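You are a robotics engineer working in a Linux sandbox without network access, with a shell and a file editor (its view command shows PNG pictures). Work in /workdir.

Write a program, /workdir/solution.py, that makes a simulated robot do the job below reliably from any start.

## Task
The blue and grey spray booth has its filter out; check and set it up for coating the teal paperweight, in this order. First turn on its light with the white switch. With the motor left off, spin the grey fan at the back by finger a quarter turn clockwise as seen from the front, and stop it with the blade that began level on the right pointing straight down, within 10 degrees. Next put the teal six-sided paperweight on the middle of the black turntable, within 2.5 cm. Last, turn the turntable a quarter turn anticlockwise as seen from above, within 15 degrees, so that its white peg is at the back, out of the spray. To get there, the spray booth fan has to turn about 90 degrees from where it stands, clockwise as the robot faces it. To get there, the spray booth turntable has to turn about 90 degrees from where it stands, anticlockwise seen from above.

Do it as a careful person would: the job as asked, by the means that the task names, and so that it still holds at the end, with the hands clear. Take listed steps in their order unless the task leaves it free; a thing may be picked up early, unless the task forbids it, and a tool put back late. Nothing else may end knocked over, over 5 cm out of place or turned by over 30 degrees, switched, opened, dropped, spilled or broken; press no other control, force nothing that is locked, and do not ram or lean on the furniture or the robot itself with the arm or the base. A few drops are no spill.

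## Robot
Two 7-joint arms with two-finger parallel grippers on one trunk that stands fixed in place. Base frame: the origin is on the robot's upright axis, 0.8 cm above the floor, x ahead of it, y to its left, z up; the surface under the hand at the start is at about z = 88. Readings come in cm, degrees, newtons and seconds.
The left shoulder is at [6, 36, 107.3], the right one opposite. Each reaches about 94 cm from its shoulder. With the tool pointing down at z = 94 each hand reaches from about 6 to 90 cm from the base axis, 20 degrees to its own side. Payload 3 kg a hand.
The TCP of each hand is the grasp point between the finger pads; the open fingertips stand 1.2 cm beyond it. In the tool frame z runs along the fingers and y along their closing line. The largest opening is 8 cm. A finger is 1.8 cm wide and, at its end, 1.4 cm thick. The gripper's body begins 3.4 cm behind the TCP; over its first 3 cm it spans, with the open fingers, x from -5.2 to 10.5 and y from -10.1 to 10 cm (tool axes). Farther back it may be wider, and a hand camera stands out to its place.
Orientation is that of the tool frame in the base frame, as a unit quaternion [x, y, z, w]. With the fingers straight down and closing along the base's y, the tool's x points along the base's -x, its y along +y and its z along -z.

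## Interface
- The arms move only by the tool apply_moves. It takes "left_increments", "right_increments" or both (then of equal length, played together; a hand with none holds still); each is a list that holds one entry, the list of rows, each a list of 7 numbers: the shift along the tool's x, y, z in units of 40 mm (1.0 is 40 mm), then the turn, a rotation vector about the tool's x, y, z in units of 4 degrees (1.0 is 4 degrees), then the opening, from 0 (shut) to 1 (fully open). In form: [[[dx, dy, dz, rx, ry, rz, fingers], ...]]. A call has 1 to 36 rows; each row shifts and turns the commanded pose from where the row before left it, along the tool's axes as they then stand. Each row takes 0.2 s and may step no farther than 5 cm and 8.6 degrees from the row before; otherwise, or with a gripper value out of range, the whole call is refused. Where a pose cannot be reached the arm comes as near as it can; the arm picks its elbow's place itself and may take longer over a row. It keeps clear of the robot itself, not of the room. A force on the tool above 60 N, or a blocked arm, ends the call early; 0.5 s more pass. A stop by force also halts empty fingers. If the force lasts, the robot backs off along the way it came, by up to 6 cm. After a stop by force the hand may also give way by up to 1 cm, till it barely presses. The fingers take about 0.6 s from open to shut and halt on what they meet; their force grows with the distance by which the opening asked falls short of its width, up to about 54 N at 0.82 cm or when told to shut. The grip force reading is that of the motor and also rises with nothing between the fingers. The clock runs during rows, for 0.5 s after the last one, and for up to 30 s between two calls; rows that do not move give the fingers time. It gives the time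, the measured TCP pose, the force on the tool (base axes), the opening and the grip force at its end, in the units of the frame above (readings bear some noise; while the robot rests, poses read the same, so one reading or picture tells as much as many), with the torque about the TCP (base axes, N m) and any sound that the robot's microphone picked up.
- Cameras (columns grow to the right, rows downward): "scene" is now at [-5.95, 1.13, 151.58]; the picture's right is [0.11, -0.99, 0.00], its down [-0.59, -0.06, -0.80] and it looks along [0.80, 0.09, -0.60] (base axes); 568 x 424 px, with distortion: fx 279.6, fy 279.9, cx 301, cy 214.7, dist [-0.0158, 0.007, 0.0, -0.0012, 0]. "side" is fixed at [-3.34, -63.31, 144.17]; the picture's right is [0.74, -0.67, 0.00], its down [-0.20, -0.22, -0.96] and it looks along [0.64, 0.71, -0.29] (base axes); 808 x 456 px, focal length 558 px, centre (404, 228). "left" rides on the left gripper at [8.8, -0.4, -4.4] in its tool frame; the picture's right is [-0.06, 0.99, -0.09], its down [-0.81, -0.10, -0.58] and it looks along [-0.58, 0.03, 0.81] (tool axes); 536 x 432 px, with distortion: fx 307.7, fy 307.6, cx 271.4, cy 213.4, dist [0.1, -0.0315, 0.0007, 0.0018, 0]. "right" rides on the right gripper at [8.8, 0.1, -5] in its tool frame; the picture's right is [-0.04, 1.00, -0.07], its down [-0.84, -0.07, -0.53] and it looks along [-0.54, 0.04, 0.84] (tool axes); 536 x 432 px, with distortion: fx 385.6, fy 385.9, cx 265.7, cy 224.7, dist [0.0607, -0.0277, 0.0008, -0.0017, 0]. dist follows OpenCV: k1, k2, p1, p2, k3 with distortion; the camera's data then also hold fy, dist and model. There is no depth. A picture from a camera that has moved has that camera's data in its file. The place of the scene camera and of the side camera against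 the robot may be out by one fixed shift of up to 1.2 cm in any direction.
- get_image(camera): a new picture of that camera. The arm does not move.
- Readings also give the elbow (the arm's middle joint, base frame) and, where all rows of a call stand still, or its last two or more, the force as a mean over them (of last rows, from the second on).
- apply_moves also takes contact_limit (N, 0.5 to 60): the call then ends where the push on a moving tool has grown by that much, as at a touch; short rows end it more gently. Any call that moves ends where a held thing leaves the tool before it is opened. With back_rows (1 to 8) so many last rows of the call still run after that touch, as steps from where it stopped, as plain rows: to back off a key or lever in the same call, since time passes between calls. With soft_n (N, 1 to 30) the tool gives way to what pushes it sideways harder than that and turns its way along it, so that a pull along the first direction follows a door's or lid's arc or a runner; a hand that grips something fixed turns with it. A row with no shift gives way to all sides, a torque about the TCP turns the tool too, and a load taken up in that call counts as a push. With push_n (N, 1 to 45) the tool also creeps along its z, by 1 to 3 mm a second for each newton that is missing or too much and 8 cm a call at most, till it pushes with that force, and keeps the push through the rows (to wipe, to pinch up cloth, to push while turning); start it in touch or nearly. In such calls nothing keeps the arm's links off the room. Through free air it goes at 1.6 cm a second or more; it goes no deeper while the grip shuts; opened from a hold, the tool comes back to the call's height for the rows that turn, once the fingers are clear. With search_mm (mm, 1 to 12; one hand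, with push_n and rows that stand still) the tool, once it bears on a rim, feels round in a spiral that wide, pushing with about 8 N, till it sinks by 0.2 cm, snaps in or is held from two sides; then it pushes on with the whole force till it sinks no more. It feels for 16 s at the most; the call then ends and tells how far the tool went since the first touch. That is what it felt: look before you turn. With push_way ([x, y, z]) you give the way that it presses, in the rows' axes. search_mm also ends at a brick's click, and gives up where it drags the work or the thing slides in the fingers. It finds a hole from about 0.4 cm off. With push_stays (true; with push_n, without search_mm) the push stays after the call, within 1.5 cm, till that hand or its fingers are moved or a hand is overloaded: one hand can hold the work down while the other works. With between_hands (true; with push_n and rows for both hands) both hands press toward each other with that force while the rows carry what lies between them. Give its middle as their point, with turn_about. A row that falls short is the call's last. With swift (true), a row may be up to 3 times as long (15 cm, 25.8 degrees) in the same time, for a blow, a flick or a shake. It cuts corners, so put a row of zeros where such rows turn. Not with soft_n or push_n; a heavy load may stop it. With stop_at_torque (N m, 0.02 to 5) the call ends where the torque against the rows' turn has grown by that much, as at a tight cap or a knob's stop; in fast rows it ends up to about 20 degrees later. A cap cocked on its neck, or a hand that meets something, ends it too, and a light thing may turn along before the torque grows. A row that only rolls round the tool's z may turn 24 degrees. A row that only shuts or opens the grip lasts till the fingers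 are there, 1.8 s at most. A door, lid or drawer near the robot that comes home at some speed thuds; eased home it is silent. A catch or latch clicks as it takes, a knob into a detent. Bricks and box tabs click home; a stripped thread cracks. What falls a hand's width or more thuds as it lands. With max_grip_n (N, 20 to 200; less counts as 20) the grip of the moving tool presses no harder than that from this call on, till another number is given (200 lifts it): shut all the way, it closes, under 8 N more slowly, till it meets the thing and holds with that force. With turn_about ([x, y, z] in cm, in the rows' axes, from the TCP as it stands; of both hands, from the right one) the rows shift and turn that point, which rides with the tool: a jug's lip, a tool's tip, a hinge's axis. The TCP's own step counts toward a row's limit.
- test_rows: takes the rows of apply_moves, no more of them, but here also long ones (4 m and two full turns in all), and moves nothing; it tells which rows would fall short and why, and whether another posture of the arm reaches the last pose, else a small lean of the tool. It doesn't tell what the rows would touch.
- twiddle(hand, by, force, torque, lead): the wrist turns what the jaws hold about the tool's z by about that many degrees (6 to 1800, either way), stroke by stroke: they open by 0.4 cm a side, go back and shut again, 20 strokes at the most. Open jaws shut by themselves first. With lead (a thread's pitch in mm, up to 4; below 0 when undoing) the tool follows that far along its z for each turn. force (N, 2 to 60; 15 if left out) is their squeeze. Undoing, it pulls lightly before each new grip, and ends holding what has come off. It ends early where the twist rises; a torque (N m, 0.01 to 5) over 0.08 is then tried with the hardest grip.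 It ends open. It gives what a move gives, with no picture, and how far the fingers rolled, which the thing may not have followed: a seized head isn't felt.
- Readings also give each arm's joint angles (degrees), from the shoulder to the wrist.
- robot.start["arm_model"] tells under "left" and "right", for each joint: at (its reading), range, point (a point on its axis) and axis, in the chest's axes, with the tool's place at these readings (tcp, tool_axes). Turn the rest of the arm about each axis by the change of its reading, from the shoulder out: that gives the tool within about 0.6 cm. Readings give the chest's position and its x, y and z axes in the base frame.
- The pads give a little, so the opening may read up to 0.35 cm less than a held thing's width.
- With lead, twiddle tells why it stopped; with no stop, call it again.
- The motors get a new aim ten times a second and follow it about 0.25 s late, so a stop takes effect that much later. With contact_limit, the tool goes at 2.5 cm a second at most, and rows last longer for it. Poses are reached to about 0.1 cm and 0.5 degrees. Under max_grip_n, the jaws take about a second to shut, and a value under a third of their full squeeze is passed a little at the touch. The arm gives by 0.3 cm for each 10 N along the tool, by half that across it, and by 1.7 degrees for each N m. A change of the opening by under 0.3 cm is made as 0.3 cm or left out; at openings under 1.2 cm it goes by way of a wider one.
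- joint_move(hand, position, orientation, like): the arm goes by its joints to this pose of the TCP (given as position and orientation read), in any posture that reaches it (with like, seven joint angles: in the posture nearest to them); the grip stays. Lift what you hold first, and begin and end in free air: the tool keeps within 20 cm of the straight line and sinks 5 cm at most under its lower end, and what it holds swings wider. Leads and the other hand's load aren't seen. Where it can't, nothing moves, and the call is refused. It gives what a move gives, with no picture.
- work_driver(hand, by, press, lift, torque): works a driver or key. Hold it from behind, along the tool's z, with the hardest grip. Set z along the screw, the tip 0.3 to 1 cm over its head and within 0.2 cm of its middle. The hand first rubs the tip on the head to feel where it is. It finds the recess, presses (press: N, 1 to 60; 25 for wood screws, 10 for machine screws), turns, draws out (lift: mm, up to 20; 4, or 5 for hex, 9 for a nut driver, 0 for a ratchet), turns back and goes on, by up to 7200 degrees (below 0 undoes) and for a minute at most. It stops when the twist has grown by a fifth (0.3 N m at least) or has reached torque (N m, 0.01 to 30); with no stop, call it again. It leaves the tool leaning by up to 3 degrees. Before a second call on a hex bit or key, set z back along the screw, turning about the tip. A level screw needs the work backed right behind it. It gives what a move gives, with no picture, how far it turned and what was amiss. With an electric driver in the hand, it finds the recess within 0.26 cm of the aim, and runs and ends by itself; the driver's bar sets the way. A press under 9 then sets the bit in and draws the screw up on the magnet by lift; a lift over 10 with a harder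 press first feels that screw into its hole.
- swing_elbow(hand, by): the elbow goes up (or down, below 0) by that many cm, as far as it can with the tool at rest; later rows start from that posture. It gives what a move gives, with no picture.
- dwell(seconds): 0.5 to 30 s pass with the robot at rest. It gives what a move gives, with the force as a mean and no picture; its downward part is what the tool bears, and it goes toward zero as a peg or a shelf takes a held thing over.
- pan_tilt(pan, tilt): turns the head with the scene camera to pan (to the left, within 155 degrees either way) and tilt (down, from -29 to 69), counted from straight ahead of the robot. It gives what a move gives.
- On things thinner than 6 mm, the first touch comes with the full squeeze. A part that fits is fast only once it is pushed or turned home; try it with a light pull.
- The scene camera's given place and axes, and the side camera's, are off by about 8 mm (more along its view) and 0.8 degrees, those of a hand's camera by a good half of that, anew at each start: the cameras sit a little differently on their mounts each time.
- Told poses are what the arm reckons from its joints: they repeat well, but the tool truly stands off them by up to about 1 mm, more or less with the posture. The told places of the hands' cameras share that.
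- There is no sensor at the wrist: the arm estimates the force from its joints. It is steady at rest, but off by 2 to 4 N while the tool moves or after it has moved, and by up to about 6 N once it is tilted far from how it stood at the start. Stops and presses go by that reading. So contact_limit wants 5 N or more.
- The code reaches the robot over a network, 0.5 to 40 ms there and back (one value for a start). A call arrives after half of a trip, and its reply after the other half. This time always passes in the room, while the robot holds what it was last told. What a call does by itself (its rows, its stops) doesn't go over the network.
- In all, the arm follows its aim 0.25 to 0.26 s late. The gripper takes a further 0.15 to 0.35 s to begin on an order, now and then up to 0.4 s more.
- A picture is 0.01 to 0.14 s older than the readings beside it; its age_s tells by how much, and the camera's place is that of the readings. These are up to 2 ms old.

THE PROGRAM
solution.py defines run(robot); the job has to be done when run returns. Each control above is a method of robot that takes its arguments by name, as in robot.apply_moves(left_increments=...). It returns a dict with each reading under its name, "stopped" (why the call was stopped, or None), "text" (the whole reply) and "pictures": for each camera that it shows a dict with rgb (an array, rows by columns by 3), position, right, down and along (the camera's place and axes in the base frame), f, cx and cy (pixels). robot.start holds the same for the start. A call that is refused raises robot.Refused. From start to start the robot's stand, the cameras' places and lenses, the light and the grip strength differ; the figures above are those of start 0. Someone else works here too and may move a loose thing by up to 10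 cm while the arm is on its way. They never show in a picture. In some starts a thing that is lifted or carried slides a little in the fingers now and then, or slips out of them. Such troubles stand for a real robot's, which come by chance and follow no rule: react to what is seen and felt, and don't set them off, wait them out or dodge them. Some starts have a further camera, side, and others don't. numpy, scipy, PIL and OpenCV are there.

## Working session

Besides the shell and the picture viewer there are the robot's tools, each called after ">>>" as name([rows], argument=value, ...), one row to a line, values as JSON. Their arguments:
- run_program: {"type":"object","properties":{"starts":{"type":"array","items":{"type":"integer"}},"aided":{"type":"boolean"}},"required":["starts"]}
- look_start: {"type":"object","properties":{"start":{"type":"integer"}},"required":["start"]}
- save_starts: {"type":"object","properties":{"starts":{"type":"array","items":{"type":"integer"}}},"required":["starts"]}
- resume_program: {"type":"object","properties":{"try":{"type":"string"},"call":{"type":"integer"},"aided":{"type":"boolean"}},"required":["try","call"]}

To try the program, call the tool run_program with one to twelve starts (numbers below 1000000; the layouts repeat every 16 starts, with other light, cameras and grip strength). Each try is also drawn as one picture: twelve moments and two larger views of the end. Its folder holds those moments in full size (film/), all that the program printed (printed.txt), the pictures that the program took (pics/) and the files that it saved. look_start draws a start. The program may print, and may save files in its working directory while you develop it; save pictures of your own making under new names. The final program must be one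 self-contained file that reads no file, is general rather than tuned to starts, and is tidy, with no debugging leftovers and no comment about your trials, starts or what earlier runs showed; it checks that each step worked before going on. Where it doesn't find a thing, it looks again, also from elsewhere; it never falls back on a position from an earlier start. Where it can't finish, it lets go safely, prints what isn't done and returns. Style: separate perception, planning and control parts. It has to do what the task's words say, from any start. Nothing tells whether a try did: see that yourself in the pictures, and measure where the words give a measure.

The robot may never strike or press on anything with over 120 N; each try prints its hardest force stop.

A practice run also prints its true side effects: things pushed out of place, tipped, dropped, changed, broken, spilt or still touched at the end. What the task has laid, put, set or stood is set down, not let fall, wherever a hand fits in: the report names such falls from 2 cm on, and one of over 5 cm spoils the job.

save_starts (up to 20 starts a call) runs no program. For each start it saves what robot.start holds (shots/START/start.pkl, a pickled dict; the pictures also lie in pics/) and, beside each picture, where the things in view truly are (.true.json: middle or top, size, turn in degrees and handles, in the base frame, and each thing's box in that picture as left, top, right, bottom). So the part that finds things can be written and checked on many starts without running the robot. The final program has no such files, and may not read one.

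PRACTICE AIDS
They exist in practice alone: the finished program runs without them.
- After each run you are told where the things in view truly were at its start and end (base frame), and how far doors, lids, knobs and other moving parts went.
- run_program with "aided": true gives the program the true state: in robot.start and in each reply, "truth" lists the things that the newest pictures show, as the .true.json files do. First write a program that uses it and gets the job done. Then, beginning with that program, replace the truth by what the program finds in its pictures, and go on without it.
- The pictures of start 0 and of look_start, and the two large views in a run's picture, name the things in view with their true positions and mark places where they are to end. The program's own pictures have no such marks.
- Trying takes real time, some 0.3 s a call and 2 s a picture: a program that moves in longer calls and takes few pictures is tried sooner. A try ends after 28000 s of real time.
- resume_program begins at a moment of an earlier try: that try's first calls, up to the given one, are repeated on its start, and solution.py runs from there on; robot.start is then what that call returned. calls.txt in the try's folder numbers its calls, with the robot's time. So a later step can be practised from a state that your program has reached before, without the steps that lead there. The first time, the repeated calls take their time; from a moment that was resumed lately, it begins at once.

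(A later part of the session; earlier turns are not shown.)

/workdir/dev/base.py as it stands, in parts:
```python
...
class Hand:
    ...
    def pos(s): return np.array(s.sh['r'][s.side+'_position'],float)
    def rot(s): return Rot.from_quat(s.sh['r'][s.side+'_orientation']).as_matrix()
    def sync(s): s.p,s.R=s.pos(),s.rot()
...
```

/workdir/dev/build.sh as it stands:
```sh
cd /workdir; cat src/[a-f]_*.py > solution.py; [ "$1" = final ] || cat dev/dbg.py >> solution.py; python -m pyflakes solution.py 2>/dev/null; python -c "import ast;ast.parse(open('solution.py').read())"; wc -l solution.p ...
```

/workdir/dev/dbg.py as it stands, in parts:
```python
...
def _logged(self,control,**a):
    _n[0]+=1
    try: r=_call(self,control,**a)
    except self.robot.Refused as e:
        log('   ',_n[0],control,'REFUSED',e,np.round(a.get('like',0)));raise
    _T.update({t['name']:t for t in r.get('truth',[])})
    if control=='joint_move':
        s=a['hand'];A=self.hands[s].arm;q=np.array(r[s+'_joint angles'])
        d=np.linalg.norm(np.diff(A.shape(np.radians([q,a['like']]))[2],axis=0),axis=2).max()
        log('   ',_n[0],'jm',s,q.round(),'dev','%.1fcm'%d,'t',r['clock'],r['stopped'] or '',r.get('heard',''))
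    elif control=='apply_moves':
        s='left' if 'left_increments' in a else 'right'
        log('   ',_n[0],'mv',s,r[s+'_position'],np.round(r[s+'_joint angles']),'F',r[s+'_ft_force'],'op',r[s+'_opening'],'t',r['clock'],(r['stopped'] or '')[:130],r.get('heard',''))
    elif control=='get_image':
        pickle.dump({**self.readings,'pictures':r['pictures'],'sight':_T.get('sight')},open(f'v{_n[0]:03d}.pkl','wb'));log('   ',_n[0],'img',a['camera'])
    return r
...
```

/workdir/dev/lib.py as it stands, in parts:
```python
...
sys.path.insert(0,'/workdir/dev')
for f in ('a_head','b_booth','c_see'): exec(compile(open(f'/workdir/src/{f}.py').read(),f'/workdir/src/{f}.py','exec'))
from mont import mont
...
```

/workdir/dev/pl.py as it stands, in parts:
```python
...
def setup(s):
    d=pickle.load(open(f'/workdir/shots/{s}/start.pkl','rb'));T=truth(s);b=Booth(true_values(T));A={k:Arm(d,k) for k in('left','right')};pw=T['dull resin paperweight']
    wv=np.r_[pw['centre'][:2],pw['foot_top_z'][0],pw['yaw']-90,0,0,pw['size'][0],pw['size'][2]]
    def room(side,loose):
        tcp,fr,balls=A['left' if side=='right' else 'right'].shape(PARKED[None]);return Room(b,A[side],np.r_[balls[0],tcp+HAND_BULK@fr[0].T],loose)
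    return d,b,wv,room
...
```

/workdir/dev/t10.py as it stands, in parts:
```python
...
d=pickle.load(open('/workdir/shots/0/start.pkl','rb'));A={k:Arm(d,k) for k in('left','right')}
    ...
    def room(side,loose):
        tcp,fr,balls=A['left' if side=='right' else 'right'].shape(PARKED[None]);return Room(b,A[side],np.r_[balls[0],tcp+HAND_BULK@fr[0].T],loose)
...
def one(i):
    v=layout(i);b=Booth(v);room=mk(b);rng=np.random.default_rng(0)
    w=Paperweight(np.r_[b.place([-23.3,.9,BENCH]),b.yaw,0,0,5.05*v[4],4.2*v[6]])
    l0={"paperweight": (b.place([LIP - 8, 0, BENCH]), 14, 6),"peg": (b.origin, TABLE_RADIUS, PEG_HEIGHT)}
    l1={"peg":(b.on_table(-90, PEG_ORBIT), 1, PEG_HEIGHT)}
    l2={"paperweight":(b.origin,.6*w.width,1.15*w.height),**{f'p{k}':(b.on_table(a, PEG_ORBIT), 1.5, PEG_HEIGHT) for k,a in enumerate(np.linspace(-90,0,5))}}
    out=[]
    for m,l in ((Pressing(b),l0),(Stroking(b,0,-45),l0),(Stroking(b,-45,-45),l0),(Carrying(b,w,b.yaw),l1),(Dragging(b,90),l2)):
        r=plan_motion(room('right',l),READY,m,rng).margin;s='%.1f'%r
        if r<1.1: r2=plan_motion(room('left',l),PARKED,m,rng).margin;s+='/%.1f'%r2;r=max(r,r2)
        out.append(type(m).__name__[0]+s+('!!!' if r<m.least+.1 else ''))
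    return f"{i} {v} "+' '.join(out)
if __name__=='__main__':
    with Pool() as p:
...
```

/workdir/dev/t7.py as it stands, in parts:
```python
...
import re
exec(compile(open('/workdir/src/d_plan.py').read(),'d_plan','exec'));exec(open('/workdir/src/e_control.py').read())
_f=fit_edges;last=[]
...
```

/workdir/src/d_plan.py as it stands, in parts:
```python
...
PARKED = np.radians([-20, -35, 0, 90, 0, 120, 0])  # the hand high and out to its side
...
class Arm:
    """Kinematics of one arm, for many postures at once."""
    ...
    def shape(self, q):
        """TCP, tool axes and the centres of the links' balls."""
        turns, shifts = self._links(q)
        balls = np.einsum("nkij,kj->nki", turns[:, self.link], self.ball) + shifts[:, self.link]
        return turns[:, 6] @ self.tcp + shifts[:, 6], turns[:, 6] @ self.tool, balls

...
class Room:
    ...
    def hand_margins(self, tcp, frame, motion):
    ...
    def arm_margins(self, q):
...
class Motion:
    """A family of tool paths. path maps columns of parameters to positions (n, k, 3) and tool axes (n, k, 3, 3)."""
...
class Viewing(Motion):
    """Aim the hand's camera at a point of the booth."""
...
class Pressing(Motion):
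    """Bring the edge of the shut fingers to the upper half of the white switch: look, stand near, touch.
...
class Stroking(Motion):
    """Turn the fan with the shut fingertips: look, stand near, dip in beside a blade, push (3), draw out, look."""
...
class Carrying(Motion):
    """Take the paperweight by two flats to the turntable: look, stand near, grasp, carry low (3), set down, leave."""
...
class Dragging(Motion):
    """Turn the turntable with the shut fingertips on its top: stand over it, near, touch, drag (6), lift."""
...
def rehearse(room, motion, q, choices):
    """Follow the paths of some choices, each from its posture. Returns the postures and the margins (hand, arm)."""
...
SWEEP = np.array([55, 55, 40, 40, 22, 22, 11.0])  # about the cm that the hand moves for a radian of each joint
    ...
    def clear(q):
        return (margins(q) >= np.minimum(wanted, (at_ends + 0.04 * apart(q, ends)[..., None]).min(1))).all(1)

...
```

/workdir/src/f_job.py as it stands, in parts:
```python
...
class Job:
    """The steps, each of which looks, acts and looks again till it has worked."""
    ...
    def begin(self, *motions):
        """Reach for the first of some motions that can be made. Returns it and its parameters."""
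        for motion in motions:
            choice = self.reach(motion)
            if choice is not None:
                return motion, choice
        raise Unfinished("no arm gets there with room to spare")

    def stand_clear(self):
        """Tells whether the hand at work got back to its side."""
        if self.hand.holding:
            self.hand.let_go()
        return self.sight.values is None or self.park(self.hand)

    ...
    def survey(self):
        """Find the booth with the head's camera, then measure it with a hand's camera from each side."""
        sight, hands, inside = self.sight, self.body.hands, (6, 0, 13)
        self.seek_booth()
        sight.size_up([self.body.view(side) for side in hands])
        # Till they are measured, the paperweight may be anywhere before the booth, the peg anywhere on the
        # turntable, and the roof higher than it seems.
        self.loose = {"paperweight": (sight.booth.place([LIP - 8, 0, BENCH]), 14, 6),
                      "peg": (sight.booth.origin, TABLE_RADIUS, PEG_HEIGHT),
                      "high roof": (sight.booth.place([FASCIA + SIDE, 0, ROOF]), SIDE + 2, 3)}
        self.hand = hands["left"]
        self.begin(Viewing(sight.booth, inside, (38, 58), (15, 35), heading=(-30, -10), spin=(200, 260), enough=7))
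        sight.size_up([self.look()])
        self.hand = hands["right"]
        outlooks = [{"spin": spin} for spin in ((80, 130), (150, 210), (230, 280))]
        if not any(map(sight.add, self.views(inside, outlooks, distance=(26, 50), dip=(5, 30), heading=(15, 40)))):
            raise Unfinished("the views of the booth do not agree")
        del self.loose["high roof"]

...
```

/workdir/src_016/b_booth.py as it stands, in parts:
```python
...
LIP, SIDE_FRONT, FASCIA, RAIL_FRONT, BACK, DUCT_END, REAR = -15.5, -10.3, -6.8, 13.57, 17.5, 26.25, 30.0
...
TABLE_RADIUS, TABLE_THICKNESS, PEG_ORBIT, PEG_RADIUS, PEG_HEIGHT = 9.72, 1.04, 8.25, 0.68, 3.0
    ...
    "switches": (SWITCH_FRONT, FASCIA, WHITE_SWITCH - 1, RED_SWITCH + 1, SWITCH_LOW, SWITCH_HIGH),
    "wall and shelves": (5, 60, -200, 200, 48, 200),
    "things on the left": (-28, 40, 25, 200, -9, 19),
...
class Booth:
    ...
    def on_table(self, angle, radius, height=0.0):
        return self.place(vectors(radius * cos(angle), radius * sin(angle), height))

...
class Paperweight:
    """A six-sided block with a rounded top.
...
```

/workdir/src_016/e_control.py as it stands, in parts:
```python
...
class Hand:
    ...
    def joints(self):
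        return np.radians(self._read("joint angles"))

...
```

```bash
cd /workdir/dev && cat t10.py | head -40; cat > t20.py <<'E'
from pl import *
for f in('e_control','f_job'): exec(compile(open(f'/workdir/src/{f}.py').read(),f,'exec'))
from multiprocessing import Pool
class Fake:
    class Refused(Exception):pass
    def __init__(s,d): s.start=d;s.A={k:Arm(d,k) for k in('left','right')};s.q={k:np.radians(d[k+'_joint angles']) for k in s.A}
    def rep(s,h):
        p,R,_=s.A[h].shape(s.q[h][None]);return{'stopped':None,h+'_position':p[0],h+'_orientation':Rotation.from_matrix(R[0]).as_quat(),h+'_joint angles':np.degrees(s.q[h])}
    def joint_move(s,hand,like,**k): s.q[hand]=np.radians(like);return s.rep(hand)
    def apply_moves(s,**k): return{'stopped':None}
_pt=plan_transit;OUT=[]
def plan_transit(room,a,b,rng):
    t=time.process_time();r=_pt(room,a,b,rng);t=time.process_time()-t
    if r is None: OUT.append('NONE%.0fs'%t);return r
    q=np.concatenate([np.linspace(x,y,30) for x,y in zip(r,r[1:])]);real=~np.isin(room.names,['wall and shelves','high roof'])
    g=room.hand_margins(*room.arm.shape(q)[:2],Motion())[:,real].min(1);ga=2*room.arm_margins(q)[:,:len(real)][:,real].min(1)
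    OUT.append('[%s %.0f %.1f/%.1f%s]'%(room.arm.side[0],np.linalg.norm(np.diff(r,axis=0)*SWEEP,axis=1).sum(),g.min(),ga.min(),' %.0fs'%t if t>3 else ''));return r
def one(s):
    OUT.clear();d,b,wv,room=setup(s);F=Fake(d);J=Job(F);J.sight.values=np.r_[b.origin,b.yaw,b.scale,np.zeros(19)]
    J.seek_booth=lambda:0;J.sight.size_up=lambda v:0;J.sight.add=lambda v:True;J.body.view=lambda c:0;J.look=lambda:0
    def do(m):
        OUT.append(type(m).__name__[0]);m,c=J.begin(m);h=J.hand
        F.q[h.side]=rehearse(J.room(h,PARKED),m,h.joints[None],c[None])[0][0,0 if isinstance(m,Pressing) else -1];J.body.readings.update(F.rep(h.side))
    try:
        J.survey();do(Pressing(b));do(Stroking(b,0,-45));do(Stroking(b,-45,-45));do(Viewing(b,(LIP-3,0,0),(36,50),(50,85),(-15,15)))
        w=Paperweight(wv);J.loose={'paperweight':(w.foot,3,5),'peg':(b.on_table(-90,PEG_ORBIT),1,3)};do(Carrying(b,w))
        J.loose['paperweight']=(b.origin,3,5);do(Dragging(b,90));OUT.append(str(J.stand_clear()))
    except Unfinished as e: OUT.append('FAIL')
    return f'{s} '+' '.join(OUT)
if __name__=='__main__':
    with Pool() as p:
        for o in p.imap(one,range(int(sys.argv[1]),int(sys.argv[2]))): print(o,flush=True)
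E
export OMP_NUM_THREADS=1; timeout 570 python t20.py 0 16
```

```text
from pl import *
from multiprocessing import Pool
d=pickle.load(open('/workdir/shots/0/start.pkl','rb'));A={k:Arm(d,k) for k in('left','right')}
def layout(i):
    r=np.random.default_rng(i);sz=r.uniform(.85,1.1);sh=np.clip(sz*r.uniform(.97,1.12),.92,1.1)
    return np.array([r.uniform(51,75),r.uniform(-20,6),90.7*sz+r.uniform(-1,1),r.uniform(-8,8),sh,sh,sz])
def mk(b):
    def room(side,loose):
        tcp,fr,balls=A['left' if side=='right' else 'right'].shape(PARKED[None]);return Room(b,A[side],np.r_[balls[0],tcp+HAND_BULK@fr[0].T],loose)
    return room
def one(i):
    v=layout(i);b=Booth(v);room=mk(b);rng=np.random.default_rng(0)
    w=Paperweight(np.r_[b.place([-23.3,.9,BENCH]),b.yaw,0,0,5.05*v[4],4.2*v[6]])
    l0={"paperweight": (b.place([LIP - 8, 0, BENCH]), 14, 6),"peg": (b.origin, TABLE_RADIUS, PEG_HEIGHT)}
    l1={"peg":(b.on_table(-90, PEG_ORBIT), 1, PEG_HEIGHT)}
    l2={"paperweight":(b.origin,.6*w.width,1.15*w.height),**{f'p{k}':(b.on_table(a, PEG_ORBIT), 1.5, PEG_HEIGHT) for k,a in enumerate(np.linspace(-90,0,5))}}
    out=[]
    for m,l in ((Pressing(b),l0),(Stroking(b,0,-45),l0),(Stroking(b,-45,-45),l0),(Carrying(b,w,b.yaw),l1),(Dragging(b,90),l2)):
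        r=plan_motion(room('right',l),READY,m,rng).margin;s='%.1f'%r
        if r<1.1: r2=plan_motion(room('left',l),PARKED,m,rng).margin;s+='/%.1f'%r2;r=max(r,r2)
        out.append(type(m).__name__[0]+s+('!!!' if r<m.least+.1 else ''))
    return f"{i} {v} "+' '.join(out)
if __name__=='__main__':
    with Pool() as p:
        for l in p.imap(one,range(int(sys.argv[1]),int(sys.argv[2]))): print(l,flush=True)
0 [r 28 19.1/8.7] [l 43 11.0/13.5] [l 73 6.4/8.7] [r 72 3.1/8.7] P [r 34 8.6/12.4] S [r 81 1.3/6.4] S [r 13 1.7/6.2] V [r 58 3.1/6.9] C [r 19 4.7/5.6] D [r 19 3.8/4.3] [r 105 2.6/8.7] True
1 [r 28 20.3/8.7] [l 100 10.3/13.8] [l 138 6.9/8.7] [r 98 4.0/8.7] P [r 68 4.0/11.1] S [r 74 12.5/8.3] [l 142 2.8/2.7] S [l 17 1.5/5.6] V [l 83 2.5/5.8] C [l 47 8.6/4.0] D [l 9 3.8/5.3] [l 113 3.3/4.2] True
2 [r 49 20.7/8.7] [l 59 8.2/12.4] [l 92 3.2/8.7] [r 71 3.5/8.3] P [r 34 6.4/11.2] S [r 110 3.7/6.3] S [r 25 4.9/6.9] V [r 79 2.9/5.2] C [r 22 5.6/6.0] D [r 6 4.0/6.5] [r 105 3.2/6.5] True
3 [r 23 24.8/8.7] [l 42 9.7/12.1] [l 83 3.2/8.7] [r 73 4.7/8.7] P [r 34 6.8/13.9] S [r 92 0.9/5.3] S [r 30 1.1/4.3] V [r 67 3.5/3.4] C [r 24 3.8/5.0] D [r 10 3.5/5.2] [r 111 2.6/5.6] True
4 [r 17 12.9/8.7] [l 47 7.7/11.8] [l 90 3.7/6.8] [r 67 3.2/8.7] P [r 33 4.5/11.8] S [r 84 3.1/5.0] S [r 10 5.3/6.3] V [r 69 2.7/6.8] C [r 23 5.6/6.3] D [r 8 3.8/5.7] [r 89 2.8/6.1] True
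5 [r 46 20.8/8.7] [l 38 11.2/12.9] [l 78 6.2/8.7] [r 67 5.8/8.7] P [r 45 7.2/12.1] S [r 84 2.8/5.4] S [r 30 5.1/7.1] V [r 80 2.5/6.9] C [r 26 5.8/6.3] D [r 7 3.8/7.1] [r 76 2.7/6.2] True
6 [r 26 17.6/8.7] [l 104 8.8/12.0] [l 148 5.2/8.7] [r 106 6.0/6.9] P [r 85 3.7/6.9] S [r 88 12.8/8.5] [l 164 1.6/1.5] S [l 6 0.9/1.6] V [l 81 2.5/2.4] C [l 80 11.4/8.7] [r 121 3.0/3.8] D [r 44 2.3/4.0] [r 132 2.6/4.9] True
7 [r 31 19.0/8.7] [l 53 10.7/13.5] [l 90 6.9/8.7] [r 79 4.7/8.7] P [r 38 7.6/12.3] S [r 59 12.0/8.7] [l 143 1.9/2.6] S [l 52 1.2/4.3] V [l 105 2.6/3.2] C [l 24 9.8/8.1] D [l 12 4.0/4.8] [l 104 3.3/3.9] True
8 [r 29 18.3/8.7] [l 54 7.5/13.1] [l 93 4.4/8.7] [r 68 2.6/8.6] P [r 40 5.5/12.9] S [r 80 1.7/6.4] S [r 12 2.5/7.5] V [r 68 3.4/6.4] C [r 25 6.2/6.4] D [r 7 4.0/7.0] [r 93 3.8/6.7] True
9 [r 28 26.5/8.7] [l 37 9.4/13.7] [l 79 5.3/8.7] [r 70 5.0/8.7] P [r 37 5.5/12.1] S [r 83 2.6/5.9] S [r 22 3.9/7.3] V [r 64 2.0/7.7] C [r 21 4.2/5.3] D [r 15 3.9/4.6] [r 89 2.8/8.2] True
10 [r 32 15.7/8.7] [l 103 8.6/12.3] [l 146 7.1/8.7] [r 113 3.2/5.5] P [r 85 3.2/9.6] S [r 79 12.7/8.5] [l 157 1.1/2.8] S [l 28 1.0/1.7] V [l 87 2.3/1.6] C [l 75 10.9/8.7] [r 128 2.7/3.8] D [r 42 2.8/4.6] [r 151 2.6/4.8] True
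11 [r 35 22.8/8.7] [l 33 13.0/13.4] [l 65 10.0/8.7] [r 77 2.6/8.7] P [r 37 9.9/12.1] S [r 90 2.5/7.1] S [r 68 3.3/4.9] V [r 75 2.8/5.5] C [r 23 6.1/6.8] D [r 19 3.8/5.0] [r 108 3.1/5.7] True
12 [r 33 20.9/8.7] [l 53 11.8/13.2] [l 67 7.8/8.7] [r 63 3.3/8.5] P [r 44 8.1/11.9] S [r 86 3.4/5.2] S [r 6 6.9/8.0] V [r 62 2.6/7.7] C [r 19 6.7/6.5] D [r 6 4.0/8.1] [r 80 3.2/5.8] True
13 [r 24 12.6/8.7] [l 52 10.1/12.5] [l 94 5.4/8.7] [r 73 5.7/8.7] P [r 37 6.6/12.1] S [r 83 2.2/5.8] S [r 36 3.5/6.8] V [r 78 2.7/5.9] C [r 22 3.5/4.7] D [r 10 3.6/5.5] [r 104 2.5/8.7] True
14 [r 25 27.1/8.7] [l 34 12.8/13.3] [l 83 8.4/8.7] [r 75 3.1/8.7] P [r 46 6.4/13.3] S [r 92 2.3/5.6] S [r 26 3.4/7.7] V [r 72 1.9/6.7] C [r 23 3.5/4.7] D [r 10 3.5/5.7] [r 113 2.5/8.3] True
15 [r 35 16.5/8.7] [l 109 9.6/13.0] [l 138 7.0/8.7] [r 89 5.6/8.4] P [r 43 7.0/9.7] S [r 94 1.7/7.3] S [r 25 1.8/4.7] V [r 76 3.0/4.5] C [r 53 9.0/4.0] D [r 25 3.8/4.0] [r 116 2.8/6.1] True
```

```bash
cd /workdir && sh dev/build.sh; rm -rf src_018; cp -r src src_018; rm -f runs/00*/v*.pkl runs/011*/v*.pkl
```

```text
1414 solution.py
```

>>> run_program(starts=[1010,1018,1016,1017,1020,1021,1025,1026,1030,1034,1039,1028])

```text
start 1010: the program ran to its end; ended at 183 s after 91 calls; force stops 0; side effects: none; picture: runs/018_start1010/film.png
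truly, at the start (base frame, cm): spray booth light switch middle [51.5, -21.6, 131.7], turned to -0.0 degrees (shut 0.0, open 24.0); spray booth fan middle [82.8, -3.2, 112.4], turned to -0.0 degrees (shut 0.0, open 360.0); dull resin paperweight middle [34.5, -2.0, 94.7], turned 90.0 degrees; top of the spray booth turntable top [59.1, -3.1, 94.7], turned -90.0 degrees; spray booth turntable middle [59.1, -3.2, 94.2], turned to 0.0 degrees (shut 0.0, open 360.0); spray booth fan switch middle [51.5, -16.5, 131.7], turned to -0.0 degrees (shut 0.0, open 24.0); can of gold spray paint button middle [38.5, 27.8, 111.0], slid to -0.0 (shut 0.0, open 0.3)
truly, at the end (base frame, cm): spray booth light switch middle [51.5, -21.6, 131.8], turned to 24.0 degrees (shut 0.0, open 24.0); spray booth fan middle [82.8, -3.3, 112.5], turned to 89.3 degrees (shut 0.0, open 360.0); dull resin paperweight middle [59.2, -3.2, 97.3], turned -146.0 degrees; top of the spray booth turntable top [59.1, -3.1, 94.7], turned -2.0 degrees; spray booth turntable middle [59.2, -3.1, 94.2], turned to 87.8 degrees (shut 0.0, open 360.0); spray booth fan switch middle [51.5, -16.5, 131.7], turned to -0.0 degrees (shut 0.0, open 24.0); can of gold spray paint button middle [38.5, 27.8, 111.0], slid to -0.0 (shut 0.0, open 0.3)
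truly, parts that move: spray booth light switch turns from 0 (shut) to 24 (open) degrees: -0 at the start, -0 to 24 on the way, 24 at the end; spray booth fan turns from 0 (shut) to 360 (open) degrees: -0 at the start, -0 to 89.3 on the way, 89.3 at the end; spray booth turntable turns from 0 (shut) to 360 (open) degrees: 0 at the start, -0.2 to 87.8 on the way, 87.8 at the end; spray booth fan switch turns from 0 (shut) to 24 (open) degrees: -0 at the start, -0 to -0 on the way, -0 at the end; can of gold spray paint button slides from 0 (shut) to 3 (open) mm: -0 at the start, -0 to -0 on the way, -0 at the end; can of clear sealer button slides from 0 (shut) to 3 (open) mm: -0 at the start, -0 to -0 on the way, -0 at the end; machine counter acrylics drawer slides from 0 (shut) to 411 (open) mm: 0 at the start, 0 to 0 on the way, 0 at the end; machine counter clay drawer slides from 0 (shut) to 411 (open) mm: 0 at the start, 0 to 0 on the way, 0 at the end

start 1018: the program ran to its end; ended at 98 s after 55 calls; force stops 0; side effects: none; picture: runs/018_start1018/film.png
truly, at the start (base frame, cm): spray booth light switch middle [48.7, -23.5, 109.6], turned to -0.0 degrees (shut 0.0, open 24.0); spray booth fan middle [74.7, -4.0, 93.5], turned to -0.0 degrees (shut 0.0, open 360.0); dull resin paperweight middle [31.6, -7.8, 78.4], turned 96.0 degrees; top of the spray booth turntable top [53.6, -6.3, 78.6], turned -84.0 degrees; spray booth turntable middle [53.6, -6.4, 78.2], turned to 0.0 degrees (shut 0.0, open 360.0); spray booth fan switch middle [48.2, -19.0, 109.6], turned to -0.0 degrees (shut 0.0, open 24.0); can of clear sealer button middle [46.2, 23.2, 92.3], slid to -0.0 (shut 0.0, open 0.3)
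truly, at the end (base frame, cm): spray booth light switch middle [48.7, -23.5, 109.6], turned to -0.0 degrees (shut 0.0, open 24.0); spray booth fan middle [74.7, -4.0, 93.5], turned to -0.0 degrees (shut 0.0, open 360.0); dull resin paperweight middle [31.6, -7.8, 78.4], turned 96.0 degrees; top of the spray booth turntable top [53.6, -6.3, 78.6], turned -84.0 degrees; spray booth turntable middle [53.6, -6.4, 78.2], turned to 0.0 degrees (shut 0.0, open 360.0); travel tumbler middle [70.0, 56.7, 141.4], turned -6.0 degrees; travel tumbler middle [68.0, 67.8, 141.4], turned -9.0 degrees
truly, parts that move: spray booth light switch turns from 0 (shut) to 24 (open) degrees: -0 at the start, -0 to -0 on the way, -0 at the end; spray booth fan turns from 0 (shut) to 360 (open) degrees: -0 at the start, -0 to -0 on the way, -0 at the end; spray booth turntable turns from 0 (shut) to 360 (open) degrees: 0 at the start, 0 to 0 on the way, 0 at the end; spray booth fan switch turns from 0 (shut) to 24 (open) degrees: -0 at the start, -0 to -0 on the way, -0 at the end; can of clear sealer button slides from 0 (shut) to 3 (open) mm: -0 at the start, -0 to -0 on the way, -0 at the end; can of gold spray paint button slides from 0 (shut) to 3 (open) mm: -0 at the start, -0 to -0 on the way, -0 at the end; machine counter acrylics drawer slides from 0 (shut) to 368 (open) mm: 0 at the start, 0 to 0 on the way, 0 at the end
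Not done: turning on the light, turning the fan, placing the paperweight, turning the turntable (the booth stays dark).

start 1016: the program ran to its end; ended at 216 s after 110 calls; force stops 0; side effects: none; picture: runs/018_start1016/film.png
truly, at the start (base frame, cm): spray booth light switch middle [56.5, -27.2, 137.1], turned to -0.0 degrees (shut 0.0, open 24.0); spray booth fan middle [87.2, -6.6, 117.0], turned to -0.0 degrees (shut 0.0, open 360.0); dull resin paperweight middle [38.0, -8.4, 98.5], turned 93.0 degrees; top of the spray booth turntable top [63.1, -8.0, 98.6], turned -87.0 degrees; spray booth turntable middle [63.1, -8.1, 98.1], turned to 0.0 degrees (shut 0.0, open 360.0); spray booth fan switch middle [56.2, -22.0, 137.1], turned to -0.0 degrees (shut 0.0, open 24.0); can of gold spray paint button middle [39.1, 22.4, 115.5], slid to -0.0 (shut 0.0, open 0.3); can of clear sealer button middle [57.9, 22.3, 115.5], slid to -0.0 (shut 0.0, open 0.3)
truly, at the end (base frame, cm): spray booth light switch middle [56.5, -27.2, 137.2], turned to 24.0 degrees (shut 0.0, open 24.0); spray booth fan middle [87.2, -6.6, 117.0], turned to 88.9 degrees (shut 0.0, open 360.0); dull resin paperweight middle [63.1, -8.0, 101.2], turned -142.0 degrees; top of the spray booth turntable top [63.1, -8.0, 98.6], turned 2.0 degrees; spray booth turntable middle [63.2, -8.0, 98.1], turned to 88.4 degrees (shut 0.0, open 360.0); spray booth fan switch middle [56.2, -22.0, 137.1], turned to -0.0 degrees (shut 0.0, open 24.0); can of gold spray paint button middle [39.1, 22.4, 115.5], slid to -0.0 (shut 0.0, open 0.3)
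truly, parts that move: spray booth light switch turns from 0 (shut) to 24 (open) degrees: -0 at the start, -0 to 24 on the way, 24 at the end; spray booth fan turns from 0 (shut) to 360 (open) degrees: -0 at the start, -0 to 88.9 on the way, 88.9 at the end; spray booth turntable turns from 0 (shut) to 360 (open) degrees: 0 at the start, -0.4 to 88.5 on the way, 88.4 at the end; spray booth fan switch turns from 0 (shut) to 24 (open) degrees: -0 at the start, -0 to -0 on the way, -0 at the end; can of gold spray paint button slides from 0 (shut) to 3 (open) mm: -0 at the start, -0 to -0 on the way, -0 at the end; can of clear sealer button slides from 0 (shut) to 3 (open) mm: -0 at the start, -0 to -0 on the way, -0 at the end; mug press clamp slides from 0 (shut) to 21 (open) mm: -0 at the start, -0 to -0 on the way, -0 at the end; machine counter acrylics drawer slides from 0 (shut) to 419 (open) mm: 0 at the start, 0 to 0 on the way, 0 at the end

start 1017: the program ran to its end; ended at 170 s after 82 calls; force stops 0; side effects: none; picture: runs/018_start1017/film.png
truly, at the start (base frame, cm): spray booth light switch middle [59.1, -30.9, 128.1], turned to -0.0 degrees (shut 0.0, open 24.0); spray booth fan middle [89.5, -15.5, 109.4], turned to 0.0 degrees (shut 0.0, open 360.0); dull resin paperweight middle [44.2, -11.4, 92.2], turned 86.0 degrees; top of the spray booth turntable top [67.3, -14.0, 92.1], turned -94.0 degrees; spray booth turntable middle [67.3, -14.1, 91.7], turned to 0.0 degrees (shut 0.0, open 360.0); spray booth fan switch middle [59.4, -26.1, 128.1], turned to -0.0 degrees (shut 0.0, open 24.0); can of gold spray paint button middle [49.4, 18.1, 108.0], slid to -0.0 (shut 0.0, open 0.3)
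truly, at the end (base frame, cm): spray booth light switch middle [59.1, -30.9, 128.2], turned to 24.0 degrees (shut 0.0, open 24.0); spray booth fan middle [89.5, -15.5, 109.4], turned to 89.3 degrees (shut 0.0, open 360.0); dull resin paperweight middle [67.4, -14.0, 94.6], turned -147.0 degrees; top of the spray booth turntable top [67.3, -14.0, 92.1], turned -6.0 degrees; spray booth turntable middle [67.4, -14.0, 91.7], turned to 88.4 degrees (shut 0.0, open 360.0); spray booth fan switch middle [59.4, -26.1, 128.1], turned to -0.0 degrees (shut 0.0, open 24.0)
truly, parts that move: spray booth light switch turns from 0 (shut) to 24 (open) degrees: -0 at the start, -0 to 24 on the way, 24 at the end; spray booth fan turns from 0 (shut) to 360 (open) degrees: 0 at the start, 0 to 89.3 on the way, 89.3 at the end; spray booth turntable turns from 0 (shut) to 360 (open) degrees: 0 at the start, -2 to 88.4 on the way, 88.4 at the end; spray booth fan switch turns from 0 (shut) to 24 (open) degrees: -0 at the start, -0 to -0 on the way, -0 at the end; can of gold spray paint button slides from 0 (shut) to 3 (open) mm: -0 at the start, -0 to -0 on the way, -0 at the end; can of clear sealer button slides from 0 (shut) to 3 (open) mm: -0 at the start, -0 to -0 on the way, -0 at the end; machine counter acrylics drawer slides from 0 (shut) to 387 (open) mm: 0 at the start, 0 to 0 on the way, 0 at the end; mug press clamp slides from 0 (shut) to 20 (open) mm: -0 at the start, -0 to -0 on the way, -0 at the end

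start 1020: the program ran to its end; ended at 172 s after 85 calls; force stops 0; side effects: none; picture: runs/018_start1020/film.png
truly, at the start (base frame, cm): spray booth light switch middle [58.9, -26.0, 139.7], turned to -0.0 degrees (shut 0.0, open 24.0); spray booth fan middle [93.3, -10.7, 119.3], turned to 0.0 degrees (shut 0.0, open 360.0); dull resin paperweight middle [43.6, -3.9, 100.4], turned 83.0 degrees; top of the spray booth turntable top [68.9, -7.8, 100.5], turned -97.0 degrees; spray booth turntable middle [68.9, -8.0, 100.0], turned to 0.0 degrees (shut 0.0, open 360.0); spray booth fan switch middle [59.5, -20.7, 139.7], turned to -0.0 degrees (shut 0.0, open 24.0); can of gold spray paint button middle [51.8, 27.8, 117.8], slid to -0.0 (shut 0.0, open 0.3)
truly, at the end (base frame, cm): spray booth light switch middle [58.9, -26.0, 139.9], turned to 24.0 degrees (shut 0.0, open 24.0); spray booth fan middle [93.3, -10.7, 119.3], turned to 86.6 degrees (shut 0.0, open 360.0); dull resin paperweight middle [69.0, -7.9, 103.1], turned -152.0 degrees; top of the spray booth turntable top [68.9, -7.8, 100.5], turned -9.0 degrees; spray booth turntable middle [69.0, -7.9, 100.0], turned to 87.7 degrees (shut 0.0, open 360.0); spray booth fan switch middle [59.5, -20.7, 139.7], turned to -0.0 degrees (shut 0.0, open 24.0); can of gold spray paint button middle [51.8, 27.8, 117.8], slid to -0.0 (shut 0.0, open 0.3)
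truly, parts that move: spray booth light switch turns from 0 (shut) to 24 (open) degrees: -0 at the start, -0 to 24 on the way, 24 at the end; spray booth fan turns from 0 (shut) to 360 (open) degrees: 0 at the start, 0 to 86.6 on the way, 86.6 at the end; spray booth turntable turns from 0 (shut) to 360 (open) degrees: 0 at the start, 0 to 87.7 on the way, 87.7 at the end; spray booth fan switch turns from 0 (shut) to 24 (open) degrees: -0 at the start, -0 to -0 on the way, -0 at the end; can of gold spray paint button slides from 0 (shut) to 3 (open) mm: -0 at the start, -0 to -0 on the way, -0 at the end; can of clear sealer button slides from 0 (shut) to 3 (open) mm: -0 at the start, -0 to -0 on the way, -0 at the end; machine counter acrylics drawer slides from 0 (shut) to 427 (open) mm: 0 at the start, 0 to 0 on the way, 0 at the end; mug press clamp slides from 0 (shut) to 22 (open) mm: -0 at the start, -0 to -0 on the way, -0 at the end

start 1021: the program ran to its end; ended at 185 s after 89 calls; force stops 0; side effects: none; picture: runs/018_start1021/film.png
truly, at the start (base frame, cm): spray booth light switch middle [53.6, -27.4, 122.4], turned to -0.0 degrees (shut 0.0, open 24.0); spray booth fan middle [83.3, -13.2, 104.4], turned to -0.0 degrees (shut 0.0, open 360.0); dull resin paperweight middle [39.7, -8.3, 87.8], turned 85.0 degrees; top of the spray booth turntable top [61.9, -11.3, 87.9], turned -95.0 degrees; spray booth turntable middle [61.9, -11.4, 87.4], turned to 0.0 degrees (shut 0.0, open 360.0); spray booth fan switch middle [54.0, -22.7, 122.4], turned to -0.0 degrees (shut 0.0, open 24.0); can of gold spray paint button middle [45.0, 20.3, 103.1], slid to -0.0 (shut 0.0, open 0.3)
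truly, at the end (base frame, cm): spray booth light switch middle [53.6, -27.4, 122.6], turned to 24.0 degrees (shut 0.0, open 24.0); spray booth fan middle [83.3, -13.2, 104.4], turned to 89.0 degrees (shut 0.0, open 360.0); dull resin paperweight middle [61.9, -11.2, 90.2], turned -150.0 degrees; top of the spray booth turntable top [61.9, -11.3, 87.9], turned -9.0 degrees; spray booth turntable middle [62.0, -11.3, 87.4], turned to 86.5 degrees (shut 0.0, open 360.0); spray booth fan switch middle [54.0, -22.7, 122.4], turned to -0.0 degrees (shut 0.0, open 24.0)
truly, parts that move: spray booth light switch turns from 0 (shut) to 24 (open) degrees: -0 at the start, -0 to 24 on the way, 24 at the end; spray booth fan turns from 0 (shut) to 360 (open) degrees: -0 at the start, -0 to 89 on the way, 89 at the end; spray booth turntable turns from 0 (shut) to 360 (open) degrees: 0 at the start, -1.4 to 86.5 on the way, 86.5 at the end; spray booth fan switch turns from 0 (shut) to 24 (open) degrees: -0 at the start, -0 to -0 on the way, -0 at the end; can of gold spray paint button slides from 0 (shut) to 3 (open) mm: -0 at the start, -0 to -0 on the way, -0 at the end; can of clear sealer button slides from 0 (shut) to 3 (open) mm: -0 at the start, -0 to -0 on the way, -0 at the end; machine counter acrylics drawer slides from 0 (shut) to 373 (open) mm: 0 at the start, 0 to 0 on the way, 0 at the end; mug press clamp slides from 0 (shut) to 19 (open) mm: -0 at the start, -0 to -0 on the way, -0 at the end

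start 1025: the program ran to its end; ended at 221 s after 114 calls; force stops 0; side effects: none; picture: runs/018_start1025/film.png
truly, at the start (base frame, cm): spray booth light switch middle [47.8, -25.1, 114.3], turned to -0.0 degrees (shut 0.0, open 24.0); spray booth fan middle [77.3, -10.7, 97.6], turned to 0.0 degrees (shut 0.0, open 360.0); dull resin paperweight middle [33.9, -6.2, 82.1], turned 85.0 degrees; top of the spray booth turntable top [56.0, -8.9, 82.1], turned -95.0 degrees; spray booth turntable middle [56.0, -9.0, 81.7], turned to 0.0 degrees (shut 0.0, open 360.0); spray booth fan switch middle [48.2, -20.4, 114.3], turned to -0.0 degrees (shut 0.0, open 24.0); can of clear sealer button middle [53.8, 17.2, 96.3], slid to -0.0 (shut 0.0, open 0.3); can of gold spray paint button middle [39.3, 21.7, 96.3], slid to -0.0 (shut 0.0, open 0.3)
truly, at the end (base frame, cm): spray booth light switch middle [47.8, -25.1, 114.5], turned to 24.0 degrees (shut 0.0, open 24.0); spray booth fan middle [77.3, -10.7, 97.6], turned to 90.4 degrees (shut 0.0, open 360.0); dull resin paperweight middle [56.0, -8.9, 84.3], turned 178.0 degrees; top of the spray booth turntable top [56.0, -8.9, 82.1], turned -6.0 degrees; spray booth turntable middle [56.1, -8.9, 81.7], turned to 89.0 degrees (shut 0.0, open 360.0); spray booth fan switch middle [48.2, -20.4, 114.3], turned to -0.0 degrees (shut 0.0, open 24.0)
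truly, parts that move: spray booth light switch turns from 0 (shut) to 24 (open) degrees: -0 at the start, -0 to 24 on the way, 24 at the end; spray booth fan turns from 0 (shut) to 360 (open) degrees: 0 at the start, 0 to 90.4 on the way, 90.4 at the end; spray booth turntable turns from 0 (shut) to 360 (open) degrees: 0 at the start, -0.7 to 89.5 on the way, 89 at the end; spray booth fan switch turns from 0 (shut) to 24 (open) degrees: -0 at the start, -0 to -0 on the way, -0 at the end; can of clear sealer button slides from 0 (shut) to 3 (open) mm: -0 at the start, -0 to -0 on the way, -0 at the end; can of gold spray paint button slides from 0 (shut) to 3 (open) mm: -0 at the start, -0 to -0 on the way, -0 at the end; machine counter acrylics drawer slides from 0 (shut) to 372 (open) mm: 0 at the start, 0 to 0 on the way, 0 at the end; machine counter clay drawer slides from 0 (shut) to 372 (open) mm: 0 at the start, 0 to 0 on the way, 0 at the end

start 1026: the program ran to its end; ended at 202 s after 103 calls; force stops 0; side effects: none; picture: runs/018_start1026/film.png
truly, at the start (base frame, cm): spray booth light switch middle [51.5, -21.6, 131.7], turned to -0.0 degrees (shut 0.0, open 24.0); spray booth fan middle [82.8, -3.2, 112.4], turned to -0.0 degrees (shut 0.0, open 360.0); dull resin paperweight middle [34.5, -2.0, 94.7], turned 90.0 degrees; top of the spray booth turntable top [59.1, -3.1, 94.7], turned -90.0 degrees; spray booth turntable middle [59.1, -3.2, 94.2], turned to 0.0 degrees (shut 0.0, open 360.0); spray booth fan switch middle [51.5, -16.5, 131.7], turned to -0.0 degrees (shut 0.0, open 24.0); can of gold spray paint button middle [38.5, 27.8, 111.0], slid to -0.0 (shut 0.0, open 0.3)
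truly, at the end (base frame, cm): spray booth light switch middle [51.5, -21.6, 131.8], turned to 24.0 degrees (shut 0.0, open 24.0); spray booth fan middle [82.8, -3.3, 112.5], turned to 89.0 degrees (shut 0.0, open 360.0); dull resin paperweight middle [59.0, -2.9, 97.3], turned -145.0 degrees; top of the spray booth turntable top [59.1, -3.1, 94.7], turned -1.0 degrees; spray booth turntable middle [59.2, -3.1, 94.2], turned to 89.2 degrees (shut 0.0, open 360.0); spray booth fan switch middle [51.5, -16.5, 131.7], turned to -0.0 degrees (shut 0.0, open 24.0); can of gold spray paint button middle [38.5, 27.8, 111.0], slid to -0.0 (shut 0.0, open 0.3)
truly, parts that move: spray booth light switch turns from 0 (shut) to 24 (open) degrees: -0 at the start, -0 to 24 on the way, 24 at the end; spray booth fan turns from 0 (shut) to 360 (open) degrees: -0 at the start, -0 to 89 on the way, 89 at the end; spray booth turntable turns from 0 (shut) to 360 (open) degrees: 0 at the start, 0 to 89.3 on the way, 89.2 at the end; spray booth fan switch turns from 0 (shut) to 24 (open) degrees: -0 at the start, -0 to -0 on the way, -0 at the end; can of gold spray paint button slides from 0 (shut) to 3 (open) mm: -0 at the start, -0 to -0 on the way, -0 at the end; can of clear sealer button slides from 0 (shut) to 3 (open) mm: -0 at the start, -0 to -0 on the way, -0 at the end; machine counter acrylics drawer slides from 0 (shut) to 411 (open) mm: 0 at the start, 0 to 0 on the way, 0 at the end; machine counter clay drawer slides from 0 (shut) to 411 (open) mm: 0 at the start, 0 to 0 on the way, 0 at the end

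start 1030: the program ran to its end; ended at 237 s after 130 calls; force stops 0; side effects: none; picture: runs/018_start1030/film.png
truly, at the start (base frame, cm): spray booth light switch middle [48.7, -31.9, 108.9], turned to -0.0 degrees (shut 0.0, open 24.0); dull resin paperweight middle [31.3, -16.4, 78.0], turned 97.0 degrees; top of the spray booth turntable top [53.4, -14.6, 78.0], turned -83.0 degrees; spray booth turntable middle [53.4, -14.7, 77.6], turned to 0.0 degrees (shut 0.0, open 360.0); spray booth fan switch middle [48.1, -27.4, 108.9], turned to -0.0 degrees (shut 0.0, open 24.0); can of gold spray paint button middle [29.7, 10.9, 91.6], slid to -0.0 (shut 0.0, open 0.3); can of clear sealer button middle [42.6, 18.0, 91.6], slid to -0.0 (shut 0.0, open 0.3)
truly, at the end (base frame, cm): spray booth light switch middle [48.7, -31.9, 109.0], turned to 24.0 degrees (shut 0.0, open 24.0); spray booth fan middle [74.6, -12.0, 92.8], turned to 88.2 degrees (shut 0.0, open 360.0); dull resin paperweight middle [53.5, -14.5, 80.1], turned -135.0 degrees; top of the spray booth turntable top [53.4, -14.6, 78.0], turned 1.0 degrees; spray booth turntable middle [53.5, -14.6, 77.6], turned to 83.9 degrees (shut 0.0, open 360.0); travel tumbler middle [69.1, 49.0, 140.7], turned -6.0 degrees; travel tumbler middle [67.0, 60.1, 140.7], turned -8.0 degrees; travel tumbler middle [67.0, 68.9, 140.7], turned -168.0 degrees
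truly, parts that move: spray booth light switch turns from 0 (shut) to 24 (open) degrees: -0 at the start, -0 to 24 on the way, 24 at the end; spray booth turntable turns from 0 (shut) to 360 (open) degrees: 0 at the start, -0.4 to 83.9 on the way, 83.9 at the end; spray booth fan switch turns from 0 (shut) to 24 (open) degrees: -0 at the start, -0 to -0 on the way, -0 at the end; can of gold spray paint button slides from 0 (shut) to 3 (open) mm: -0 at the start, -0 to -0 on the way, -0 at the end; can of clear sealer button slides from 0 (shut) to 3 (open) mm: -0 at the start, -0 to -0 on the way, -0 at the end; machine counter acrylics drawer slides from 0 (shut) to 370 (open) mm: 0 at the start, 0 to 0 on the way, 0 at the end; mug press clamp slides from 0 (shut) to 19 (open) mm: -0 at the start, -0 to -0 on the way, -0 at the end; spray booth fan turns from 0 (shut) to 360 (open) degrees: -0 at the start, -0 to 88.2 on the way, 88.2 at the end

start 1034: the program ran to its end; ended at 222 s after 110 calls; force stops 0; side effects: none; picture: runs/018_start1034/film.png
truly, at the start (base frame, cm): spray booth light switch middle [48.7, -23.5, 109.6], turned to -0.0 degrees (shut 0.0, open 24.0); dull resin paperweight middle [31.6, -7.8, 78.4], turned 96.0 degrees; top of the spray booth turntable top [53.6, -6.3, 78.6], turned -84.0 degrees; spray booth turntable middle [53.6, -6.4, 78.2], turned to 0.0 degrees (shut 0.0, open 360.0); spray booth fan switch middle [48.2, -19.0, 109.6], turned to -0.0 degrees (shut 0.0, open 24.0); can of clear sealer button middle [46.2, 23.2, 92.3], slid to -0.0 (shut 0.0, open 0.3); can of gold spray paint button middle [29.9, 19.8, 92.3], slid to -0.0 (shut 0.0, open 0.3)
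truly, at the end (base frame, cm): spray booth light switch middle [48.7, -23.5, 109.7], turned to 24.0 degrees (shut 0.0, open 24.0); spray booth fan middle [74.7, -4.0, 93.5], turned to 88.2 degrees (shut 0.0, open 360.0); dull resin paperweight middle [53.6, -6.2, 80.5], turned -147.0 degrees; top of the spray booth turntable top [53.6, -6.3, 78.6], turned 7.0 degrees; spray booth turntable middle [53.7, -6.3, 78.2], turned to 90.8 degrees (shut 0.0, open 360.0); travel tumbler middle [70.0, 56.7, 141.4], turned -6.0 degrees; travel tumbler middle [68.0, 67.8, 141.4], turned -9.0 degrees
truly, parts that move: spray booth light switch turns from 0 (shut) to 24 (open) degrees: -0 at the start, -0 to 24 on the way, 24 at the end; spray booth turntable turns from 0 (shut) to 360 (open) degrees: 0 at the start, -1.6 to 90.8 on the way, 90.8 at the end; spray booth fan switch turns from 0 (shut) to 24 (open) degrees: -0 at the start, -0 to -0 on the way, -0 at the end; can of clear sealer button slides from 0 (shut) to 3 (open) mm: -0 at the start, -0 to -0 on the way, -0 at the end; can of gold spray paint button slides from 0 (shut) to 3 (open) mm: -0 at the start, -0 to -0 on the way, -0 at the end; machine counter acrylics drawer slides from 0 (shut) to 368 (open) mm: 0 at the start, 0 to 0 on the way, 0 at the end; spray booth fan turns from 0 (shut) to 360 (open) degrees: -0 at the start, -0 to 88.2 on the way, 88.2 at the end; machine counter clay drawer slides from 0 (shut) to 368 (open) mm: 0 at the start, 0 to 0 on the way, 0 at the end

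start 1039: the program ran to its end; ended at 182 s after 93 calls; force stops 0; side effects: none; picture: runs/018_start1039/film.png
truly, at the start (base frame, cm): spray booth light switch middle [49.8, -13.9, 118.0], turned to -0.0 degrees (shut 0.0, open 24.0); spray booth fan middle [77.7, 5.5, 100.7], turned to 0.0 degrees (shut 0.0, open 360.0); dull resin paperweight middle [32.4, 3.2, 84.5], turned 94.0 degrees; top of the spray booth turntable top [55.6, 3.9, 84.7], turned -86.0 degrees; spray booth turntable middle [55.6, 3.8, 84.2], turned to 0.0 degrees (shut 0.0, open 360.0); spray booth fan switch middle [49.4, -9.1, 118.0], turned to -0.0 degrees (shut 0.0, open 24.0); can of clear sealer button middle [46.8, 35.6, 99.4], slid to -0.0 (shut 0.0, open 0.3); can of gold spray paint button middle [33.9, 32.4, 99.4], slid to -0.0 (shut 0.0, open 0.3)
truly, at the end (base frame, cm): spray booth light switch middle [49.8, -13.9, 118.2], turned to 24.0 degrees (shut 0.0, open 24.0); spray booth fan middle [77.7, 5.5, 100.7], turned to 91.2 degrees (shut 0.0, open 360.0); dull resin paperweight middle [55.5, 3.9, 86.8], turned 174.0 degrees; top of the spray booth turntable top [55.6, 3.9, 84.7], turned 2.0 degrees; spray booth turntable middle [55.7, 3.9, 84.2], turned to 87.4 degrees (shut 0.0, open 360.0)
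truly, parts that move: spray booth light switch turns from 0 (shut) to 24 (open) degrees: -0 at the start, -0 to 24 on the way, 24 at the end; spray booth fan turns from 0 (shut) to 360 (open) degrees: 0 at the start, 0 to 91.2 on the way, 91.2 at the end; spray booth turntable turns from 0 (shut) to 360 (open) degrees: 0 at the start, -0.6 to 87.4 on the way, 87.4 at the end; spray booth fan switch turns from 0 (shut) to 24 (open) degrees: -0 at the start, -0 to -0 on the way, -0 at the end; can of clear sealer button slides from 0 (shut) to 3 (open) mm: -0 at the start, -0 to -0 on the way, -0 at the end; can of gold spray paint button slides from 0 (shut) to 3 (open) mm: -0 at the start, -0 to -0 on the way, -0 at the end; machine counter acrylics drawer slides from 0 (shut) to 385 (open) mm: 0 at the start, 0 to 0 on the way, 0 at the end; machine counter clay drawer slides from 0 (shut) to 385 (open) mm: 0 at the start, 0 to 0 on the way, 0 at the end

start 1028: the program ran to its end; ended at 202 s after 103 calls; force stops 0; side effects: none; picture: runs/018_start1028/film.png
truly, at the start (base frame, cm): spray booth light switch middle [55.8, -36.6, 131.7], turned to -0.0 degrees (shut 0.0, open 24.0); spray booth fan middle [88.3, -20.1, 112.4], turned to -0.0 degrees (shut 0.0, open 360.0); dull resin paperweight middle [39.9, -15.9, 94.5], turned 86.0 degrees; top of the spray booth turntable top [64.6, -18.6, 94.6], turned -94.0 degrees; spray booth turntable middle [64.6, -18.7, 94.1], turned to 0.0 degrees (shut 0.0, open 360.0); spray booth fan switch middle [56.1, -31.5, 131.7], turned to -0.0 degrees (shut 0.0, open 24.0); can of gold spray paint button middle [44.1, 15.9, 110.9], slid to -0.0 (shut 0.0, open 0.3)
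truly, at the end (base frame, cm): spray booth light switch middle [55.8, -36.6, 131.8], turned to 24.0 degrees (shut 0.0, open 24.0); spray booth fan middle [88.3, -20.1, 112.4], turned to 89.6 degrees (shut 0.0, open 360.0); dull resin paperweight middle [64.8, -18.1, 97.0], turned -145.0 degrees; top of the spray booth turntable top [64.6, -18.6, 94.6], turned -7.0 degrees; spray booth turntable middle [64.7, -18.6, 94.1], turned to 86.3 degrees (shut 0.0, open 360.0); spray booth fan switch middle [56.1, -31.5, 131.7], turned to -0.0 degrees (shut 0.0, open 24.0)
truly, parts that move: spray booth light switch turns from 0 (shut) to 24 (open) degrees: -0 at the start, -0 to 24 on the way, 24 at the end; spray booth fan turns from 0 (shut) to 360 (open) degrees: -0 at the start, -0 to 89.6 on the way, 89.6 at the end; spray booth turntable turns from 0 (shut) to 360 (open) degrees: 0 at the start, -0.7 to 86.3 on the way, 86.3 at the end; spray booth fan switch turns from 0 (shut) to 24 (open) degrees: -0 at the start, -0 to -0 on the way, -0 at the end; can of gold spray paint button slides from 0 (shut) to 3 (open) mm: -0 at the start, -0 to -0 on the way, -0 at the end; can of clear sealer button slides from 0 (shut) to 3 (open) mm: -0 at the start, -0 to -0 on the way, -0 at the end; mug press clamp slides from 0 (shut) to 21 (open) mm: -0 at the start, -0 to -0 on the way, -0 at the end; mug press power switch turns from 0 (shut) to 24 (open) degrees: -0 at the start, -0 to -0 on the way, -0 at the end
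```

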